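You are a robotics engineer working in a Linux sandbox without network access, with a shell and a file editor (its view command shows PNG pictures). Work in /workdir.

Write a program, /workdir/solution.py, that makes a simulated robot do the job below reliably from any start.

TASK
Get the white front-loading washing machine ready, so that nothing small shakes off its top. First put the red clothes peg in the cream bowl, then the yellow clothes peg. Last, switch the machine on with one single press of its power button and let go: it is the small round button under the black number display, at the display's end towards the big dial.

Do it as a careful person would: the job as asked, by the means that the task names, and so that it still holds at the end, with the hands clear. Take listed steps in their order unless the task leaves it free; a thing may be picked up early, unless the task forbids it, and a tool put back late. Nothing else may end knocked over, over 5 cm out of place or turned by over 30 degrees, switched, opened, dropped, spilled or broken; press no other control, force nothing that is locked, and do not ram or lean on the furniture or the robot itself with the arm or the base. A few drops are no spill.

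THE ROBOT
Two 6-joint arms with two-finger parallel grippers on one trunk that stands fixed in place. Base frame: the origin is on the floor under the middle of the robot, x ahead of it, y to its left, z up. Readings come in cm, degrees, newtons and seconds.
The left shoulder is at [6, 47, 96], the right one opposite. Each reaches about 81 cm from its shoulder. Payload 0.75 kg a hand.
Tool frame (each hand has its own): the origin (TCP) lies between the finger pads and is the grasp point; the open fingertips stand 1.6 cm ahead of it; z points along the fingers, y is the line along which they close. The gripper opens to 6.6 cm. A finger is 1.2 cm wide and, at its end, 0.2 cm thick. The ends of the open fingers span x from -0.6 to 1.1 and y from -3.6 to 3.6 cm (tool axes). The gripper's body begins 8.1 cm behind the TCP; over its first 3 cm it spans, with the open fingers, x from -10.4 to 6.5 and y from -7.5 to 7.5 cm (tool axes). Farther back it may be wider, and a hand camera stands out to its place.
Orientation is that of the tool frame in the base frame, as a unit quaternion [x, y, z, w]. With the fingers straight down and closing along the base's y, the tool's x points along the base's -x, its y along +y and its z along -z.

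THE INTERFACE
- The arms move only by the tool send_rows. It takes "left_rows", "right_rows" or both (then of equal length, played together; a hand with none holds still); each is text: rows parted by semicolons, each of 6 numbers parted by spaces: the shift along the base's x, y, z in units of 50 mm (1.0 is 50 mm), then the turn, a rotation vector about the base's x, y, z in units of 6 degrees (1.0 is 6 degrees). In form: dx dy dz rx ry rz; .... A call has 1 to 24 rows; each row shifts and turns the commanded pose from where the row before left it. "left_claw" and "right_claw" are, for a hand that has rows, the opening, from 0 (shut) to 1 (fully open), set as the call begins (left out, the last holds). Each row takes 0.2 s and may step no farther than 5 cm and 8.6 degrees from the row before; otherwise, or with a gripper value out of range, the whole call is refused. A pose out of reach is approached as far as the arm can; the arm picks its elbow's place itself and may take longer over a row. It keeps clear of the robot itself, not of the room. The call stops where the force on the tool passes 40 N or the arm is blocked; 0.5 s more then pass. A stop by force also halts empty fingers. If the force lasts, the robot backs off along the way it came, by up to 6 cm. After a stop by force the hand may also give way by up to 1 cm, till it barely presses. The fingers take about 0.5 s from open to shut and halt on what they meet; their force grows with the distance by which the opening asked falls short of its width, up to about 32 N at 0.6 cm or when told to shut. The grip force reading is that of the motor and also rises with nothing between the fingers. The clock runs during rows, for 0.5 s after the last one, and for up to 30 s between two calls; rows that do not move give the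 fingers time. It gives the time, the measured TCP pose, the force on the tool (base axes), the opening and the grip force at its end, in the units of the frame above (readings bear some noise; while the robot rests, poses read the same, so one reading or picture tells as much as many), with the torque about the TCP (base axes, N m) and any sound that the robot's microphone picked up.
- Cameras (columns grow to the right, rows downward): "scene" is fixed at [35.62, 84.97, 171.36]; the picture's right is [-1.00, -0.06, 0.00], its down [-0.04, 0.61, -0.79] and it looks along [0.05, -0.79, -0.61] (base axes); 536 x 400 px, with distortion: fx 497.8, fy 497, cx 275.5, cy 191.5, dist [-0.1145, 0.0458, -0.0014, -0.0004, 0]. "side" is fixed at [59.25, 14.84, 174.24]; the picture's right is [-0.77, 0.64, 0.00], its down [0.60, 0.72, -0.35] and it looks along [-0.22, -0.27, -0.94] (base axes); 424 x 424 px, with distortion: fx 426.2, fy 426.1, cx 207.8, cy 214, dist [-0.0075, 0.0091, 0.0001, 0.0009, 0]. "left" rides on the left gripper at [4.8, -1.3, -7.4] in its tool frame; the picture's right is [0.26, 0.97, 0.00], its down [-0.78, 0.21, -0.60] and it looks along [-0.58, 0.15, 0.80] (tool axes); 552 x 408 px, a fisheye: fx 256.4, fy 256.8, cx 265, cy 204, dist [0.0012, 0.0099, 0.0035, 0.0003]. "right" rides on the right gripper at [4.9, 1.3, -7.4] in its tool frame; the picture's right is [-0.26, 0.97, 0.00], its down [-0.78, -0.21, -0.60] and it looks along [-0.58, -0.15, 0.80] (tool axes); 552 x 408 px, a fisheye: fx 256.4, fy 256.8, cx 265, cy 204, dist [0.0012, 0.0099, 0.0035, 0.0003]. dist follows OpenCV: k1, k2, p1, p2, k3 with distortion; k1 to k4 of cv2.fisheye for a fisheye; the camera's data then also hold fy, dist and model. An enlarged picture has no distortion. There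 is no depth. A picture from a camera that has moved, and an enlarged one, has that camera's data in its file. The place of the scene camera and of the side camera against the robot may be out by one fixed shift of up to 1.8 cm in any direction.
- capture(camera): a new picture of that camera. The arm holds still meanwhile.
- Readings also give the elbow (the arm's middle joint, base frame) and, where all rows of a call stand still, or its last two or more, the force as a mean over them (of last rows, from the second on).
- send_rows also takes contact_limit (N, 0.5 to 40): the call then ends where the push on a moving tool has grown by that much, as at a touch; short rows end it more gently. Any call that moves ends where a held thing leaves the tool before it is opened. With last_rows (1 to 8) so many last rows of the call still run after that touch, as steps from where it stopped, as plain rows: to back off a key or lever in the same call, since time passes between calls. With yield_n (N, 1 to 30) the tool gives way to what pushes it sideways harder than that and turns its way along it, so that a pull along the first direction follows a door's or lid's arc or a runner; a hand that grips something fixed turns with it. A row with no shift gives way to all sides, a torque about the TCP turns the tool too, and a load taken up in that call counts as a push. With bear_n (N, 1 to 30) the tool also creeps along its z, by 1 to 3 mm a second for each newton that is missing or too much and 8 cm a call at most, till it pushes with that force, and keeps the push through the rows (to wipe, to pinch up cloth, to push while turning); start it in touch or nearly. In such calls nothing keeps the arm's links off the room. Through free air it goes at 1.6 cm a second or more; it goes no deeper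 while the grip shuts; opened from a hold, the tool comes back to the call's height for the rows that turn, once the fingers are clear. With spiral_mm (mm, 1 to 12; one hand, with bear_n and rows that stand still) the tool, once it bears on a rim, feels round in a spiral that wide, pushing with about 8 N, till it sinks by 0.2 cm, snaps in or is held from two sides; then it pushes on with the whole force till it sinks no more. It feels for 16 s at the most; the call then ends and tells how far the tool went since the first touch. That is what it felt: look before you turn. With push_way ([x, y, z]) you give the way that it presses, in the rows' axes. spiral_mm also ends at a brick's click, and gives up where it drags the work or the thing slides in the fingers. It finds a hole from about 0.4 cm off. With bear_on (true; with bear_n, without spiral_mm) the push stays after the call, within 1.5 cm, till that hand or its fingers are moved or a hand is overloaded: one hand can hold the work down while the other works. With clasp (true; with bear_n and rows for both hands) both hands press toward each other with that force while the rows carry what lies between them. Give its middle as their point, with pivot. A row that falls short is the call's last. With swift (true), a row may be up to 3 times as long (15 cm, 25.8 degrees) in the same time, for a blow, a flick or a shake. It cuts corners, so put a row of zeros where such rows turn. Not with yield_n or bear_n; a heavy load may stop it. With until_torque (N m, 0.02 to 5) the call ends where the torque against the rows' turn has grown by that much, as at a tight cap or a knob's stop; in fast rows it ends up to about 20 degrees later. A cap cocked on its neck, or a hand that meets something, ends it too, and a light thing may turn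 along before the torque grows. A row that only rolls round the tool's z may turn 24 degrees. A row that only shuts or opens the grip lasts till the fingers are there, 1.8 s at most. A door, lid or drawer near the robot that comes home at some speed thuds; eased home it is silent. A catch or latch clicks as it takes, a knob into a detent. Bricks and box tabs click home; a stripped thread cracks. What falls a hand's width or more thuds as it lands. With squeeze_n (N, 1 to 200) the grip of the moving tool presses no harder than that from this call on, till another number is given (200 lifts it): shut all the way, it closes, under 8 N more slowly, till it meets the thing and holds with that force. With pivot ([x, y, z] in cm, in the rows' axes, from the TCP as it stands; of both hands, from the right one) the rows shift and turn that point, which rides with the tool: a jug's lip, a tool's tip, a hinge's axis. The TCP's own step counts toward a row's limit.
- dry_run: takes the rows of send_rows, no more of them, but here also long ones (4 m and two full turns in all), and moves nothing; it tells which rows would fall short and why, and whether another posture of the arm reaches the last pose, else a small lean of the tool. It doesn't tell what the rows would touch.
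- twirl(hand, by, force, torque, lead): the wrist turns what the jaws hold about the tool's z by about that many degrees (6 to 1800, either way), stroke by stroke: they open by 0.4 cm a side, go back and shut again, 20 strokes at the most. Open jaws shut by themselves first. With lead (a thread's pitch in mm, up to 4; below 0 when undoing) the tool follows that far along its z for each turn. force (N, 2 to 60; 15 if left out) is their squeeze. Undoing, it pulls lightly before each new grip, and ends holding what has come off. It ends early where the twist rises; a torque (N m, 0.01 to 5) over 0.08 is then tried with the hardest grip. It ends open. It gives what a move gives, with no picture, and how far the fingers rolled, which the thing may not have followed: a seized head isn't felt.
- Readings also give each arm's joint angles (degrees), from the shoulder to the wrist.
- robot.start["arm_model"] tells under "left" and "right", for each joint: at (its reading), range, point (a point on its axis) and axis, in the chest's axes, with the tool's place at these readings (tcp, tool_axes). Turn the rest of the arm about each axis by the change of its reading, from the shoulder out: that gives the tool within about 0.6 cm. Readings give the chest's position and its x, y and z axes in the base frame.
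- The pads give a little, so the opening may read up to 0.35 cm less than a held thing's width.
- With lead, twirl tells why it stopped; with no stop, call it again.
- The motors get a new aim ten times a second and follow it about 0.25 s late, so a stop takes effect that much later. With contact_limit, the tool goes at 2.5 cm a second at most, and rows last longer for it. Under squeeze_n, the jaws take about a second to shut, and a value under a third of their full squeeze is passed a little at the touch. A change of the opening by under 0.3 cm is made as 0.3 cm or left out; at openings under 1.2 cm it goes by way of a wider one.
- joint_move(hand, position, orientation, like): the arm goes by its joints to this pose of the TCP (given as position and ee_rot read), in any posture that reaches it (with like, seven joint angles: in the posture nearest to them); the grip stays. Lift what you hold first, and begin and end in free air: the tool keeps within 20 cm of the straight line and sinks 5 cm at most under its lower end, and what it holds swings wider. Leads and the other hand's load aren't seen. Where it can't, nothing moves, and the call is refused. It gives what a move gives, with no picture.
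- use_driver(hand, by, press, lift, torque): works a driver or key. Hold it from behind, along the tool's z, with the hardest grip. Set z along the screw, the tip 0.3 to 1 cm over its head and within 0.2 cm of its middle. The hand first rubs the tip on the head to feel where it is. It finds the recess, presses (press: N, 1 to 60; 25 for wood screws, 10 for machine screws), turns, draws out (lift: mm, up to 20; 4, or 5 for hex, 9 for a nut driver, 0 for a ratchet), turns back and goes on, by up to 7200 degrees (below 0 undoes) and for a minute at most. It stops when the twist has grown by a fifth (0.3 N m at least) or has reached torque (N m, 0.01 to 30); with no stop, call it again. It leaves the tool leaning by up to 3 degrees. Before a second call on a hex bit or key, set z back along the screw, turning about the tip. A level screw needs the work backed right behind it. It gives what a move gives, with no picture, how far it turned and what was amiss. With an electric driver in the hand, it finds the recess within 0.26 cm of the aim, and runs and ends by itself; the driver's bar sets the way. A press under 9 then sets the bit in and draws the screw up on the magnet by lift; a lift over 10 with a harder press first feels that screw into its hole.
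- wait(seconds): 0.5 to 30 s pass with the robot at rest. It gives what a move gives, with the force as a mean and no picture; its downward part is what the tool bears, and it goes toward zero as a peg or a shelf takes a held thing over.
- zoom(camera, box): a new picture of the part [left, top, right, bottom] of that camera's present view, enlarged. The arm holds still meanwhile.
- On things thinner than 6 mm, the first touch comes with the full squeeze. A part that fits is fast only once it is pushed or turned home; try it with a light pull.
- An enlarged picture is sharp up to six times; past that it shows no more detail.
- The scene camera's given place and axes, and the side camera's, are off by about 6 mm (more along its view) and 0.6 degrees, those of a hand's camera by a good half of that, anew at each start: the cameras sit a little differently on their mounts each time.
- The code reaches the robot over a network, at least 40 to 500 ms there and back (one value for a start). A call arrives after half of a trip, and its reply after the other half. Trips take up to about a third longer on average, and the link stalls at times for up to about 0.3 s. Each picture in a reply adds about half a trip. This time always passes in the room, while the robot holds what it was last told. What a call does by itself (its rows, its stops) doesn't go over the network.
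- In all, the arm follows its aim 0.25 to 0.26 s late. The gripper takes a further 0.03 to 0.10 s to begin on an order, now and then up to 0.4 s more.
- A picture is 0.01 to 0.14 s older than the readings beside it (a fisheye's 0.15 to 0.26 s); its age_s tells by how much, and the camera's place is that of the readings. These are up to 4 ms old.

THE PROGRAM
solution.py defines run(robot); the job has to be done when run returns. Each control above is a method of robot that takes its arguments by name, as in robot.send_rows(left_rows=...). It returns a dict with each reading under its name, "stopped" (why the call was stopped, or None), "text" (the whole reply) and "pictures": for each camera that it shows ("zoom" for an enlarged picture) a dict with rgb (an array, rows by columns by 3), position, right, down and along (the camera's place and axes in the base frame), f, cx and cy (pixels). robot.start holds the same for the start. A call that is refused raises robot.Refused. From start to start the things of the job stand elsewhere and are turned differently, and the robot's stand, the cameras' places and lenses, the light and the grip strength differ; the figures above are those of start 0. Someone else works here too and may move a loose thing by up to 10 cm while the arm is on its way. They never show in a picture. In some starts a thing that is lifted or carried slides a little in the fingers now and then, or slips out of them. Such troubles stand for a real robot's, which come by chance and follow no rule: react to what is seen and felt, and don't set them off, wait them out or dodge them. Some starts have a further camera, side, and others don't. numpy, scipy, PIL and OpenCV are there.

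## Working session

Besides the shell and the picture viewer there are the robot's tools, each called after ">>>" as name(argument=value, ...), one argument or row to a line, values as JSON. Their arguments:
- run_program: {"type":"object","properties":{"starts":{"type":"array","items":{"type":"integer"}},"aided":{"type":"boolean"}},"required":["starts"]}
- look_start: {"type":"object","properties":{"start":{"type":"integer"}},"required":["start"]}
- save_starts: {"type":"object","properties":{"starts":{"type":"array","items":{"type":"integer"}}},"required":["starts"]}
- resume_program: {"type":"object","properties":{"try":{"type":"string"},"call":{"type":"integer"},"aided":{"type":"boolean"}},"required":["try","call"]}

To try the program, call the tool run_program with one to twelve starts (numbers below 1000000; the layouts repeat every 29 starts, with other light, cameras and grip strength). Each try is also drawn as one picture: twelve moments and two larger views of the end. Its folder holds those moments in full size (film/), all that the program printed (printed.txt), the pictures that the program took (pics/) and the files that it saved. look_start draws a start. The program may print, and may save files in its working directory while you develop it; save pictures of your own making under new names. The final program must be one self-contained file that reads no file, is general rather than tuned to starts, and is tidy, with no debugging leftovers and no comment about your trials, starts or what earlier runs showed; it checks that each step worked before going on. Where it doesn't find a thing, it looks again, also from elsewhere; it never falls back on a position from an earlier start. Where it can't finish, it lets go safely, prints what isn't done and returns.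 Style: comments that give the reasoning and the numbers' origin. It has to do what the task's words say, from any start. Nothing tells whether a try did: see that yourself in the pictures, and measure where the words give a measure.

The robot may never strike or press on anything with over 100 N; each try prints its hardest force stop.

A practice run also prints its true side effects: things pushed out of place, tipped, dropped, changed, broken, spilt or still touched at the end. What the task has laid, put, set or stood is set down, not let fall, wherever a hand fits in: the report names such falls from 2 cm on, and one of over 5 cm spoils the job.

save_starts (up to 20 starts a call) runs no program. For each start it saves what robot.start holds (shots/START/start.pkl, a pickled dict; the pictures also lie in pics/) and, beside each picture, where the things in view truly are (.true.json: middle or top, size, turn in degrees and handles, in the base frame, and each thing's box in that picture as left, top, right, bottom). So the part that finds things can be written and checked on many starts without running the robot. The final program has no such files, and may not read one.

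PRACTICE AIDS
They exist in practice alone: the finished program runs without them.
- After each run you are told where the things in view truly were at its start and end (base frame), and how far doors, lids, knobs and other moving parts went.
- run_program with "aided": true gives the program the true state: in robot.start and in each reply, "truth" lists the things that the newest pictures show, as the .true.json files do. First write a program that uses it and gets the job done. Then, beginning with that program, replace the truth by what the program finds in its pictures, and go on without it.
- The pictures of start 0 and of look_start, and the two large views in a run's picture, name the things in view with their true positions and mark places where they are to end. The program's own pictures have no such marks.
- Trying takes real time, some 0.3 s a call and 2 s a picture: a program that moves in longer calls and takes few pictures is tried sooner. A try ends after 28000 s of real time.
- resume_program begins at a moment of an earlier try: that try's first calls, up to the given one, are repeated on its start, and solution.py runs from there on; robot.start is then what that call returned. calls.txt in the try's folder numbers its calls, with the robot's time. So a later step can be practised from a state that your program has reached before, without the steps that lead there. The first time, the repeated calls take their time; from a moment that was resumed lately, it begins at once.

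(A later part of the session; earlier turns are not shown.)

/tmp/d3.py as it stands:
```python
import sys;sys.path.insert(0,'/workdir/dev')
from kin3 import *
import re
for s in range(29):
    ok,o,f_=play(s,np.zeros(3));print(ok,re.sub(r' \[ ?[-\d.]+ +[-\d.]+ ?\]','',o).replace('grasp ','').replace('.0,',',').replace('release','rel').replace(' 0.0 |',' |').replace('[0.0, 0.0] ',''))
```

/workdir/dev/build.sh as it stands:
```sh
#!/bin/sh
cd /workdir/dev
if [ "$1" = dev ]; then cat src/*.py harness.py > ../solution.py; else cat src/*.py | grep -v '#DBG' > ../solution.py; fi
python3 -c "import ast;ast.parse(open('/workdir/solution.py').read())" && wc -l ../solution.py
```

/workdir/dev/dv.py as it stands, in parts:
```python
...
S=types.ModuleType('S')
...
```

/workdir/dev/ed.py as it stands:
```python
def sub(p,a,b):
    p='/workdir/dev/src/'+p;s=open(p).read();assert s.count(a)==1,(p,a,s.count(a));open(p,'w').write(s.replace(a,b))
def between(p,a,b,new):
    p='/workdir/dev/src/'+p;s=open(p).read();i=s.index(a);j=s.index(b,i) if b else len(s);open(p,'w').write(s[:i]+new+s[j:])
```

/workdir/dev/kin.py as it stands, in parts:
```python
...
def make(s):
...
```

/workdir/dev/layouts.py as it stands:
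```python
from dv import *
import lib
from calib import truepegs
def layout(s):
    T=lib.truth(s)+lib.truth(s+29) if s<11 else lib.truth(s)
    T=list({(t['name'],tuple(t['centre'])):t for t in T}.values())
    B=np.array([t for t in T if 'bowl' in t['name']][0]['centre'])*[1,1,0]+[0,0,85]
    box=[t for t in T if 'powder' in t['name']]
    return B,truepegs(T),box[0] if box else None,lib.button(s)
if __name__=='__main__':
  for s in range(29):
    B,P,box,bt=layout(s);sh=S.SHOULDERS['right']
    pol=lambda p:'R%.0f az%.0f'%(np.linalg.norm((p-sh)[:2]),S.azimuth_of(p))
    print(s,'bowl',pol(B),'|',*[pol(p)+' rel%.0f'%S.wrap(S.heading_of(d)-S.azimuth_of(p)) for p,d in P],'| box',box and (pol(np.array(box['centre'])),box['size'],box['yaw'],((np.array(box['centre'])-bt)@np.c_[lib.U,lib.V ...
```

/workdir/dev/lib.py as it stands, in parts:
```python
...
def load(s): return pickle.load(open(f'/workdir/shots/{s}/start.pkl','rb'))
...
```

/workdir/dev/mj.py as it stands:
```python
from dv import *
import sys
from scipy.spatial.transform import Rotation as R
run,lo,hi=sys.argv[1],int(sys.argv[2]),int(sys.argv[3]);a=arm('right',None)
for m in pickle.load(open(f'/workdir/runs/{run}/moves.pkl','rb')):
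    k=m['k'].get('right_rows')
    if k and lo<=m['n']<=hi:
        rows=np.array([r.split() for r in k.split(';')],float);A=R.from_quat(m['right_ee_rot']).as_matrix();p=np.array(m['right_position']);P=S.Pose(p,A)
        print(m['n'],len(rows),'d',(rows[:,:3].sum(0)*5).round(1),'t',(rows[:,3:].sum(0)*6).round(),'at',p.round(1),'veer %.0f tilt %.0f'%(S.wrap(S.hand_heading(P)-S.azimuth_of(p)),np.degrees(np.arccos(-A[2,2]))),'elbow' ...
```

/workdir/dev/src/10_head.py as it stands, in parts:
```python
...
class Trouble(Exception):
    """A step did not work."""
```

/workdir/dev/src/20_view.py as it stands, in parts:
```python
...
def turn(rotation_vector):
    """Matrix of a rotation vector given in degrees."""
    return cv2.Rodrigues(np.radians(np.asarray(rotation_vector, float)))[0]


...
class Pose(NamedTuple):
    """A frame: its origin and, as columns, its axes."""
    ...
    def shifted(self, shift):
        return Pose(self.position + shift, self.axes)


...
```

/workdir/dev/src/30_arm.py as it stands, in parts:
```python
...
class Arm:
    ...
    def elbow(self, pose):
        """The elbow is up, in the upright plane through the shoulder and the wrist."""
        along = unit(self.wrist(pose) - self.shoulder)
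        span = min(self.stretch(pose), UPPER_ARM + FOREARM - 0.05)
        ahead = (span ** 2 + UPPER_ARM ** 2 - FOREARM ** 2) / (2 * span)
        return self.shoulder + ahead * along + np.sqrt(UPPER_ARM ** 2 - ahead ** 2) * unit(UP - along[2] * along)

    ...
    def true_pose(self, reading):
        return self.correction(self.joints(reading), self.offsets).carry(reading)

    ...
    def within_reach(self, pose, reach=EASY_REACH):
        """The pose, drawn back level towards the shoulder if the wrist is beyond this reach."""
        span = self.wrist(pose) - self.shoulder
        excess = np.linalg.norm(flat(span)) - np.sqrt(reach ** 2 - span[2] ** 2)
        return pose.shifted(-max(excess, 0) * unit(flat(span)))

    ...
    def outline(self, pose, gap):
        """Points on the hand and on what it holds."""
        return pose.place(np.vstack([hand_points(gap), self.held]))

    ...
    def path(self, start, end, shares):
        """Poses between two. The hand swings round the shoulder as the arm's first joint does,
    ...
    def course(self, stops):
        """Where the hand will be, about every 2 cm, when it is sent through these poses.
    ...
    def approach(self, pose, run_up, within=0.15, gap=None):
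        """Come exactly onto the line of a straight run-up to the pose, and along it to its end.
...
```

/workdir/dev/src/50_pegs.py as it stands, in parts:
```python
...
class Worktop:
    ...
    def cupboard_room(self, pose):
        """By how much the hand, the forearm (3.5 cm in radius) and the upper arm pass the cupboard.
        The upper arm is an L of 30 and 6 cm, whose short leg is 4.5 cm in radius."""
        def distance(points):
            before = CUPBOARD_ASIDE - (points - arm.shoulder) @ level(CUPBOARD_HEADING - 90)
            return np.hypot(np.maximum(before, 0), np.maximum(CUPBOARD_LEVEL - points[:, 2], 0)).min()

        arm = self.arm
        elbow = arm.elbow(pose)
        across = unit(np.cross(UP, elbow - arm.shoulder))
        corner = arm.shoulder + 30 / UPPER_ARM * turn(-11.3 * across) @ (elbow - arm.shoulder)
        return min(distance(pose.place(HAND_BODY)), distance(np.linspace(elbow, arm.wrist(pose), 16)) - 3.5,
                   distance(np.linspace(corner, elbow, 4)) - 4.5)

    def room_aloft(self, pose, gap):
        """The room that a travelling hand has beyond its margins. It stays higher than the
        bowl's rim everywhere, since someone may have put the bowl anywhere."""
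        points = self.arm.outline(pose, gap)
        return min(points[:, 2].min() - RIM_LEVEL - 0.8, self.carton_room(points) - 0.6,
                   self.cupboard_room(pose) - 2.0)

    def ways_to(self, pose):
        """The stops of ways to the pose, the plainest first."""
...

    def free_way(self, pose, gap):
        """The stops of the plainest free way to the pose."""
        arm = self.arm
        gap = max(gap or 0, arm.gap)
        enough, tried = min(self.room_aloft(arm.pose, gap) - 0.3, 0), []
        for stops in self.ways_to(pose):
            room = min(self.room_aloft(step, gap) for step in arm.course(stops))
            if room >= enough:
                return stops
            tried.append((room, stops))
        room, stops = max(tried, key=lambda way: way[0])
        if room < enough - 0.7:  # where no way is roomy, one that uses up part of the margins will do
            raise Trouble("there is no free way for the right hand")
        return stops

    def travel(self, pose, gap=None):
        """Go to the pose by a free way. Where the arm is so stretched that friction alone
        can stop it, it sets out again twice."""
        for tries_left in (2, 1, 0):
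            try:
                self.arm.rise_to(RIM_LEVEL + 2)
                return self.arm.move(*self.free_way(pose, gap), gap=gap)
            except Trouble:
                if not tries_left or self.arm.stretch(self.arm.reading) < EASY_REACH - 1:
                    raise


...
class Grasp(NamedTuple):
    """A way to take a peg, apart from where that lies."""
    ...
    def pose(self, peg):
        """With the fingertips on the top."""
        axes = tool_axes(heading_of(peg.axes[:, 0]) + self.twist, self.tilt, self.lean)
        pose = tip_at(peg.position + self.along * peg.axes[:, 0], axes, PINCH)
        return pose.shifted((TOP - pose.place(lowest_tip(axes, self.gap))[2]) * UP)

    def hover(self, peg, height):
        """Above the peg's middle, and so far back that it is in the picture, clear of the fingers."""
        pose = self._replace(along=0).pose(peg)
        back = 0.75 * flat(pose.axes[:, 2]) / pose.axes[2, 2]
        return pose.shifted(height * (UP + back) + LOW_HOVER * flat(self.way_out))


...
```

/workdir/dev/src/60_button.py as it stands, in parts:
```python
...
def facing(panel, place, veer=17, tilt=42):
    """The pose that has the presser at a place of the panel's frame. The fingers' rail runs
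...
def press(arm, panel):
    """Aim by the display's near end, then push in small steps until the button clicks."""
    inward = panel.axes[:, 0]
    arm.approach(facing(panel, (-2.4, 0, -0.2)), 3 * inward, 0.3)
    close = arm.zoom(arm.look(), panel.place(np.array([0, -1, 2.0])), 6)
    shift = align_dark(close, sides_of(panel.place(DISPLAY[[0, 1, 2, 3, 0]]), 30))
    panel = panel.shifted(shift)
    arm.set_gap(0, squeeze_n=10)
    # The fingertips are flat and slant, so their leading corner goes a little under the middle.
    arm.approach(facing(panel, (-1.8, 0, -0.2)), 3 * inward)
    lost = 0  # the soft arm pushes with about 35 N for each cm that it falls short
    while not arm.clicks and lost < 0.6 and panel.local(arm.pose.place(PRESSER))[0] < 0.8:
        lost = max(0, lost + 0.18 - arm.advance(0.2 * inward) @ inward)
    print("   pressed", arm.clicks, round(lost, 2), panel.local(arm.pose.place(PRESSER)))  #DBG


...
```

```bash
cd /workdir/dev; python3 mj.py 027_start15 82 94; cat /workdir/runs/027_start15/printed.txt
```

```text
82 2 d [ 0.   0.  -0.3] t [0. 0. 0.] at [ 56.5 -24.9  87. ] veer 97 tilt 43 elbow [34.8, -41.59, 104.7] model [ 34.8 -41.6 104.6] [  11.   62.    0.   34.   39.  101. -106.] 
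83 2 d [ 0.   0.  -0.3] t [0. 0. 0.] at [ 56.4 -24.9  86.4] veer 97 tilt 43 elbow [34.81, -41.59, 104.59] model [ 34.9 -41.6 104.5] [  11.   62.    0.   34.   39.  101. -107.] 
84 2 d [ 0.   0.  -0.3] t [0. 0. 0.] at [ 56.3 -24.9  86. ] veer 97 tilt 43 elbow [34.89, -41.6, 104.6] model [ 34.9 -41.6 104.5] [  11.   62.    0.   35.   39.  100. -107.] 
85 2 d [ 0.   0.  -0.3] t [0. 0. 0.] at [ 56.3 -24.8  86. ] veer 97 tilt 43 elbow [34.89, -41.6, 104.6] model [ 34.9 -41.6 104.5] [  11.   62.    0.   35.   39.  100. -107.] 
86 2 d [0.  0.  0.2] t [0. 0. 0.] at [ 56.3 -24.8  86. ] veer 97 tilt 43 elbow [34.81, -41.59, 104.58] model [ 34.9 -41.6 104.5] [  11.   62.    0.   35.   39.  100. -107.] 
87 5 d [0. 0. 0.] t [0. 0. 0.] at [ 56.3 -24.9  86. ] veer 97 tilt 43 elbow [34.81, -41.59, 104.58] model [ 34.9 -41.6 104.5] [  11.   62.    0.   35.   39.  100. -107.] 
88 13 d [ 1.3  0.2 10.9] t [  2. -11.   0.] at [ 57.8 -24.6  95.3] veer 97 tilt 40 elbow [33.6, -41.81, 108.12] model [ 33.6 -41.8 108.1] [  11.   55.    0.   30.   39.  102. -105.] 
89 2 d [-3.5 -0.7  0. ] t [0. 0. 0.] at [ 54.4 -25.1  95.2] veer 96 tilt 40 elbow [30.39, -42.3, 113.9] model [ 30.4 -42.3 113.9] [  11.   43.    0.   53.   38.   94. -112.] 
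90 24 d [ 0.6  1.  -0.6] t [ -8.   7. -90.] at [ 54.1 -25.   93. ] veer 74 tilt 36 elbow [27.4, -42.49, 117.4] model [ 27.4 -42.6 117.4] [ 12.  34.   0.  72.  37.  75. -98.] STOP
91 6 d [0.5 0.1 3.9] t [ 1. -4.  0.] at [ 54.6 -24.8  94.1] veer 74 tilt 36 elbow [27.4, -42.49, 117.4] model [ 27.3 -42.5 117.5] [ 12.  34.   0.  70.  37.  75. -97.] 
92 21 d [14.1  6.8  1.1] t [  8.   0. -75.] at [ 69.1 -18.3  98.1] veer -1 tilt 43 elbow [29.21, -36.0, 112.58] model [ 29.2 -36.  112.6] [25. 46.  0. 44. -5. 47.  3.] 
94 9 d [-4.6  1.1  3.8] t [  2.  -1. -29.] at [ 64.6 -17.1 100.4] veer -33 tilt 43 elbow [26.62, -32.41, 113.2] model [ 26.6 -32.4 113.3] [ 35.  44.   0.  42. -32.  63.  47.] 
grasp r [ 55.2 -23.8] -127 [0.5, 180.0, 45.0, 0.0, 3.8] 0.0
   shut 1.14 True [ 0.33 -0.12  0.11]
HOOK 0.8 [[54.0, -16.5, 85.5], [74.1, -16.5, 88.2], [60.9, -8.2, 85.5]]
Trying again, since the red peg slipped out.
in r 0.0 
in r 0.0 
grasp r [ 52.6 -15.1] -147 [0.5, 180.0, 45.0, 0.0, 3.8] 0.0
   shut 1.15 True [ 0.13 -0.05  0.07]
laid [ 55.13 -23.76] -57
grasp r [ 55.1 -23.8] -57 [1.5, 0.0, 15.0, 0.0, 3.8] 0.0
  CALL 90 stopped in row 13 (right hand): the force on the tool passed its limit None
Trying again, since the right arm was stopped (stopped in row 13 (right hand): the force on the tool passed its limit at 40 N (the readings are from after the stop); the commanded pose is now the measured one).
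in r 0.0 
in r 0.0 
grasp r [ 55.2 -23.7] -56 [1.5, 0.0, 40.0, 0.0, 3.8] 0.0
   shut 0.93 True [-0.09 -0.23  0.09]
release 4.3 tilt 58 58.6
in r 6.8 
grasp y [59.7 -7.4] 161 [0.5, 190.0, 50.0, 0.0, 4.1] 0.0
   shut 1.12 True [-0.05  0.14  0.16]
HOOK 0.8 [[74.4, -16.8, 85.9], [74.1, -16.5, 88.2], [73.8, -16.0, 85.6]]
Trying again, since the yellow peg slipped out.
in y 6.8 [0.25 0.28 0.54]
  CALL 183 None click
   pressed 1 0.12 [-0.68  0.13 -0.37]
lit 0.37
Both pegs are in the bowl, and the machine is on.
calls 188 views 62
```

```bash
cd /workdir/dev; cat dv.py; cat > /tmp/c1.py <<'E'
import sys;sys.path.insert(0,'/workdir/dev')
from kin import *
from scipy.spatial.transform import Rotation as R
M={m['n']:m for m in pickle.load(open('/workdir/runs/027_start15/moves.pkl','rb'))}
a,t=make(15)
m=M[89];a.reading=S.Pose(np.array(m['right_position']),R.from_quat(m['right_ee_rot']).as_matrix());a.command=a.reading.shifted(2.2*S.UP);a.gap=2.2
peg=S.Pose(np.array([55.1,-23.8,85.5]),S.turn([0,0,-57]))
g=S.Grasp(1.5,0,15,0,3.8,S.UP);high=a.within_reach(g.hover(peg,S.HIGH_HOVER))
print('start',t.room_aloft(a.pose,6.6),t.cupboard_room(a.pose),'end',t.room_aloft(high,6.6),t.cupboard_room(high))
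for i,st in enumerate(t.ways_to(high)):
    c=list(a.course(st))
    print(i,len(st),round(min(t.room_aloft(p,6.6) for p in c),2),round(min(t.cupboard_room(p) for p in c),2),round(min(a.outline(p,6.6)[:,2].min()-S.RIM_LEVEL-.8 for p in c),2))
E
python3 /tmp/c1.py
```

```text
"""offline access to the program's parts and to logged views"""
import glob,pickle,numpy as np,cv2,types
from PIL import Image
S=types.ModuleType('S')
import sys; sys.modules['S']=S
exec(''.join(open(f).read() for f in sorted(glob.glob('/workdir/dev/src/*.py'))),S.__dict__)
np.set_printoptions(precision=2,suppress=True,linewidth=200)
def arm(side,mount):
    a=S.Arm.__new__(S.Arm);a.side=side;a.shoulder=S.SHOULDERS[side];a.offsets=np.zeros(6);a.mount=mount;a.sightings=[];a.touches=[];a.held=S.NOTHING;a.clicks=0;return a
def log(run): return pickle.load(open(f'/workdir/runs/{run}/views.pkl','rb'))
def view(a,l,logged=False):
    p=dict(l['pic']);p['rgb']=cv2.imdecode(p['rgb'],cv2.IMREAD_UNCHANGED)
    a.reading=S.Pose(*l['reading']);a.gap=l['gap']
    if logged:a.offsets=l['offsets']
    return a._view(p)
def sheet(ims,cols,out='/tmp/a.png',w=480,h=355):
    T=[]
    for i in ims:
        if i.ndim==2:i=np.dstack([np.clip(i,0,255).astype(np.uint8)]*3)
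        k=min(w/i.shape[1],h/i.shape[0]);r=cv2.resize(i,None,fx=k,fy=k,interpolation=cv2.INTER_AREA if k<1 else cv2.INTER_CUBIC)[:h,:w]
        t=np.zeros((h,w,3),np.uint8);t[:r.shape[0],:r.shape[1]]=r;T.append(t)
    while len(T)%cols:T.append(0*T[0])
    Image.fromarray(np.vstack([np.hstack(T[i:i+cols]) for i in range(0,len(T),cols)])).save(out)
def dots(im,px,col=(255,0,255),r=1):
    for q in np.reshape(px,(-1,2)):
        if np.all(np.abs(q)<5000):cv2.circle(im,tuple(np.round(q).astype(int).tolist()),r,col,-1)
def find(L,word):
    for l in L[::-1]:
        for t in l['truth'] or []:
            if word in t['name']:return t
start -0.19473758650413142 1.8052624134958686 end 1.45 3.89117875347978
0 1 -0.0 2.0 0.23
1 3 -0.3 1.7 0.65
2 3 -1.28 0.72 0.65
3 3 -1.42 0.58 0.65
4 3 -2.03 -0.03 0.65
5 3 -1.05 1.8 -1.05
6 3 -2.08 -0.08 0.65
7 3 -2.67 -0.67 0.65
8 3 -3.44 -1.44 0.65
9 3 -4.12 -2.12 0.65
10 3 -1.51 0.49 -0.4
11 3 -2.68 -0.68 0.65
12 3 -3.36 -1.36 0.65
13 3 -4.33 -2.33 0.65
14 3 -5.12 -3.12 0.65
15 3 -2.16 -0.16 0.28
16 2 -0.3 1.7 -0.17
17 2 -0.98 1.94 -0.98
18 2 -0.3 1.9 -0.3
19 2 -0.59 1.95 -0.59
20 2 -0.49 1.51 -0.26
21 2 -1.03 1.56 -1.03
22 3 0.17 2.17 0.23
23 3 0.23 2.24 0.23
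24 3 0.23 2.27 0.23
```

```bash
cd /workdir/dev; cat >> /tmp/c1.py <<'E'
L=[l for l in log('027_start15') if l['n']<=90][-1];a.offsets=L['offsets'];print(a.offsets)
for n in (88,89,90,91):
    m=M[n];r=S.Pose(np.array(m['right_position']),R.from_quat(m['right_ee_rot']).as_matrix());print(n,t.cupboard_room(r),t.cupboard_room(a.true_pose(r)),a.elbow(r),a.elbow(a.true_pose(r)),m['right_force'])
E
python3 /tmp/c1.py | tail -5
```

```text
[ 0.    0.06 -0.11  2.84  2.03 -2.95]
88 4.0347914677923455 4.055975826407105 [ 33.59 -41.77 108.11] [ 33.6  -41.77 108.08] [-17.1, -3.6, -6.7]
89 1.8052624134958686 1.8041694350203024 [ 30.35 -42.34 113.9 ] [ 30.37 -42.33 113.87] [30.3, 5.2, 1.0]
90 1.6753232507459126 1.6789242700061173 [ 27.4  -42.56 117.39] [ 27.42 -42.55 117.37] [-17.2, -2.0, -3.4]
91 1.693823005770784 1.696953898605111 [ 27.32 -42.53 117.46] [ 27.35 -42.53 117.44] [7.9, 2.6, -12.0]
```

```bash
cd /workdir/dev; cat > /tmp/e.py <<'E'
import sys;sys.path.insert(0,'/workdir/dev')
from ed import *
between('50_pegs.py','    def free_way(self, pose, gap):','    def travel(self','''    def free_way(self, pose, gap):
        """The stops of the plainest free way to the pose."""
        arm = self.arm
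        gap, tried = max(gap or 0, arm.gap), []
        for stops in self.ways_to(pose):
            room = min(self.room_aloft(step, gap) for step in arm.course(stops))
            if room >= 0:
                return stops
            tried.append((room, stops))
        # Where no way is roomy, the best will do if it uses up only part of the margins.
        most = max(room for room, _ in tried)
        if most < min(self.room_aloft(arm.pose, gap) - 1.0, -0.9):
            raise Trouble("there is no free way for the right hand")
        return next(stops for room, stops in tried if room > most - 0.15)

''')
sub('50_pegs.py','whose short leg is 4.5 cm in radius','whose short leg is 5 cm in radius')
sub('50_pegs.py','distance(np.linspace(corner, elbow, 4)) - 4.5)','distance(np.linspace(corner, elbow, 4)) - 5.0)')
sub('60_button.py','arm.approach(facing(panel, (-1.8, 0, -0.2)), 3 * inward)','arm.approach(facing(panel, (-2.4, 0, -0.2)), 3 * inward)')
E
python3 /tmp/e.py; (time python3 /tmp/d3.py) 2>&1 | cut -c1-220 & (time python3 kin3.py 5 60) 2>&1 | cut -c1-300; wait
```

```text
True 0 [0, 0.0] R71 r 23 [0.5, 0, 30, 0, 3.8] | rel 2.8 tilt 46 58.3 | y 17 [0.5, 0, 35, 0, 3.8] | rel 2.9 tilt 46 58.3
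True 1 [0, 0.0] R76 r 135 [0.5, 180, 30, 0, 3.8] | laid 105 | r 105 [2.4, 0, 10, 0, 3.8] | rel 4.0 tilt 64 58.3 | y 42 [0.5, 0, 40, 0, 3.8] | laid 22 | y 22 [2.4, -5, 30, 0, 4.0] | rel 4.4 tilt 64 58.6
True 2 [0, 0.0] R73 r -47 [1.5, 0, 15, 0, 3.8] | rel 3.4 tilt 54 58.5 | y -150 [0.5, 180, 45, 0, 3.8] | rel 4.4 tilt 54 58.5
True 3 [0, 0.0] R74 r 2 [1.5, 0, 15, 0, 3.8] | rel 3.4 tilt 54 58.7 | y 152 [0.5, 190, 45, 0, 4.1] | rel 4.4 tilt 54 58.7
True 4 [0, 0.0] R68 r 38 [0.5, 0, 30, 0, 3.8] | rel 1.7 tilt 34 57.7 | y 50 [0.5, -5, 35, -12, 4.0] | rel 2.4 tilt 34 57.5
True 5 [0, 0.0] R71 r -164 [0.5, 180, 30, 0, 3.8] | rel 3.1 tilt 46 58.5
True 6 [0, 0.0] R72 r -125 [0.5, 180, 30, 0, 3.8] | rel 3.8 tilt 48 58.7 | y 8 [0.5, 0, 35, 0, 3.8] | rel 3.6 tilt 48 58.7
True 7 [0, 0.0] R65 r -57 [0.5, 0, 30, 0, 3.8] | rel 1.6 tilt 26 57.9 | y -124 [1.5, 180, 25, 0, 3.8] | rel 2.3 tilt 24 57.6
True 8 [0, 0.0] R71 r -131 [0.5, 180, 30, 0, 3.8] | rel 3.1 tilt 46 58.4 | y 140 [0.5, 190, 50, 0, 4.1] | rel 3.3 tilt 42 58.9
True 9 [0, 0.0] R72 y 52 [0.5, -5, 40, 0, 4.0] | rel 3.6 tilt 48 58.6
True 10 [0, 0.0] R73 r 131 [0.5, 180, 30, 0, 3.8] | rel 4.1 tilt 48 58.8 | y -74 [0.5, 160, 45, 0, 4.4] | rel 4.1 tilt 48 58.8
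True 11 [0, 0.0] R71 r -59 [0.5, 0, 30, 0, 3.8] | rel 2.6 tilt 40 58.8 | y -58 [0.5, 140, 35, -12, 5.0] | rel 2.6 tilt 40 58.8
True 12 [0, 0.0] R72 r 149 [0.5, 180, 30, 0, 3.8] | rel 3.5 tilt 48 58.8 | y 57 [-1, 0, 50, 0, 3.8] | rel 3.8 tilt 46 58.7
True 13 [0, 0.0] R70 r 38 [0.5, 0, 30, 0, 3.8] | rel 2.2 tilt 40 58.9 | y 42 [0.5, 0, 45, 0, 3.8] | rel 2.6 tilt 40 58.9
True 14 [0, 0.0] R71 r 102 [0.5, 185, 30, 0, 4.0] | rel 3.1 tilt 46 58.5 | y -62 [0.5, 0, 35, 0, 3.8] | rel 2.9 tilt 46 58.5
True 15 [0, 0.0] R75 r -127 [0.5, 180, 10, 0, 3.8] | laid -57 | r -57 [2.4, 0, 20, 0, 3.8] | rel 3.4 tilt 58 58.8 | y 160 [0.5, 190, 50, 0, 4.1] | laid -60 | y -60 [1.5, 0, 30, 0, 3.8] | rel 4.1 tilt 58 58.8
True 16 [0, 0.0] R68 r 93 [0.5, 0, 5, 0, 3.8] | rel 2.9 tilt 34 57.9 | y 42 [0.5, 0, 40, 0, 3.8] | rel 2.3 tilt 40 56.6
True 17 [0, 0.0] R75 r -107 [0.5, 180, 30, 0, 3.8] | laid -57 | r -57 [2.4, 0, 20, 0, 3.8] | rel 3.5 tilt 60 58.7 | y 76 [2.4, -5, 35, 0, 4.0] | rel 4.1 tilt 60 58.7
True 18 [0, 0.0] R74 r -77 [1.5, 0, 15, 0, 3.8] | rel 3.4 tilt 54 58.6 | y 145 [0.5, 185, 50, 0, 4.0] | rel 4.4 tilt 54 58.6
True 19 [0, 0.0] R68 r 47 [0.5, 0, 30, 0, 3.8] | rel 1.7 tilt 34 58.4 | y -121 [0.5, 140, 50, 0, 5.0] | rel 3.0 tilt 38 56.9
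True 20 [0, 0.0] R72 r -98 [0.5, 180, 15, 0, 3.8] | rel 3.6 tilt 48 58.9 | y -139 [1.5, 175, 50, 0, 4.0] | rel 4.0 tilt 42 58.9
True 21 [0, 0.0] R66 r 106 [0.5, 180, 20, 0, 3.8] | rel 1.6 tilt 26 58.0 | y 6 [0.5, 0, 45, 0, 3.8] | rel 2.6 tilt 40 54.4
True 22 [0, 0.0] R74 r 41 [1.5, 0, 15, 0, 3.8] | rel 3.6 tilt 56 58.7 | y -26 [0.5, 50, 50, 0, 5.3] | rel 4.6 tilt 56 58.7
True 23 [0, 0.0] R71 r 166 [0.5, 180, 30, 0, 3.8] | rel 2.8 tilt 40 58.9 | y 39 [0.5, 0, 35, 0, 3.8] | rel 2.7 tilt 40 58.9
True 24 [0, 0.0] R75 r 13 [2.4, 0, 20, 0, 3.8] | rel 3.5 tilt 60 58.8 | y -1 [2.4, 5, 40, 0, 4.0] | rel 4.3 tilt 60 58.8
True 25 [0, 0.0] R73 r 46 [1.5, 0, 20, 0, 3.8] | rel 3.3 tilt 52 58.5 | y 169 [0.5, 220, 50, 0, 5.0] | rel 4.0 tilt 48 58.8
True 26 [0, 0.0] R71 r 150 [0.5, 180, 30, 0, 3.8] | rel 2.8 tilt 40 58.9 | y 176 [0.5, 180, 50, 0, 3.8] | rel 2.9 tilt 40 58.9
True 27 [0, 0.0] R68 r 15 [0.5, 0, 30, 0, 3.8] | rel 1.7 tilt 34 57.6 | y -175 [0.5, 180, 30, 0, 3.8] | rel 2.4 tilt 32 57.6
True 28 [0, 0.0] R63 r 62 [0.5, 0, 30, 0, 3.8] | rel 1.6 tilt 26 55.9 | y -150 [0.5, 180, 30, 0, 3.8] | rel 2.2 tilt 30 54.2

real	1m35.309s
user	1m34.338s
sys	0m0.086s
26 [8.6, 3.7] R80 grasp r [ 47.4 -24.4] 150 [0.5, 180.0, 30.0, 0.0, 3.8] 0.0 | laid [ 47.43 -24.45] 110 | grasp r [ 47.4 -24.4] 110 [2.4, 0.0, 20.0, 12.0, 3.8] 0.0 | release 8.9 tilt 66 59.2 | grasp y [59.3 -4.5] 176 [0.5, 180.0, 50.0, 0.0, 3.8] 0.0 | laid [ 47.43 -24.45] 116 | grasp y [ 47.4 -24.4]
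1 of 60 laid/drawn [20.  2.]

real	3m55.013s
user	3m56.540s
sys	0m0.156s
```

```bash
cd /workdir/dev; ./build.sh; python3 -m pyflakes ../solution.py 2>&1 | head; awk 'length>110{print FILENAME": "FNR": "length}' ../solution.py; ./build.sh dev; grep -c HOOK ../solution.py
```

```text
1405 ../solution.py
python3.13: No module named pyflakes
../solution.py: 309: 113
../solution.py: 623: 111
../solution.py: 736: 115
../solution.py: 776: 111
1450 ../solution.py
0
```

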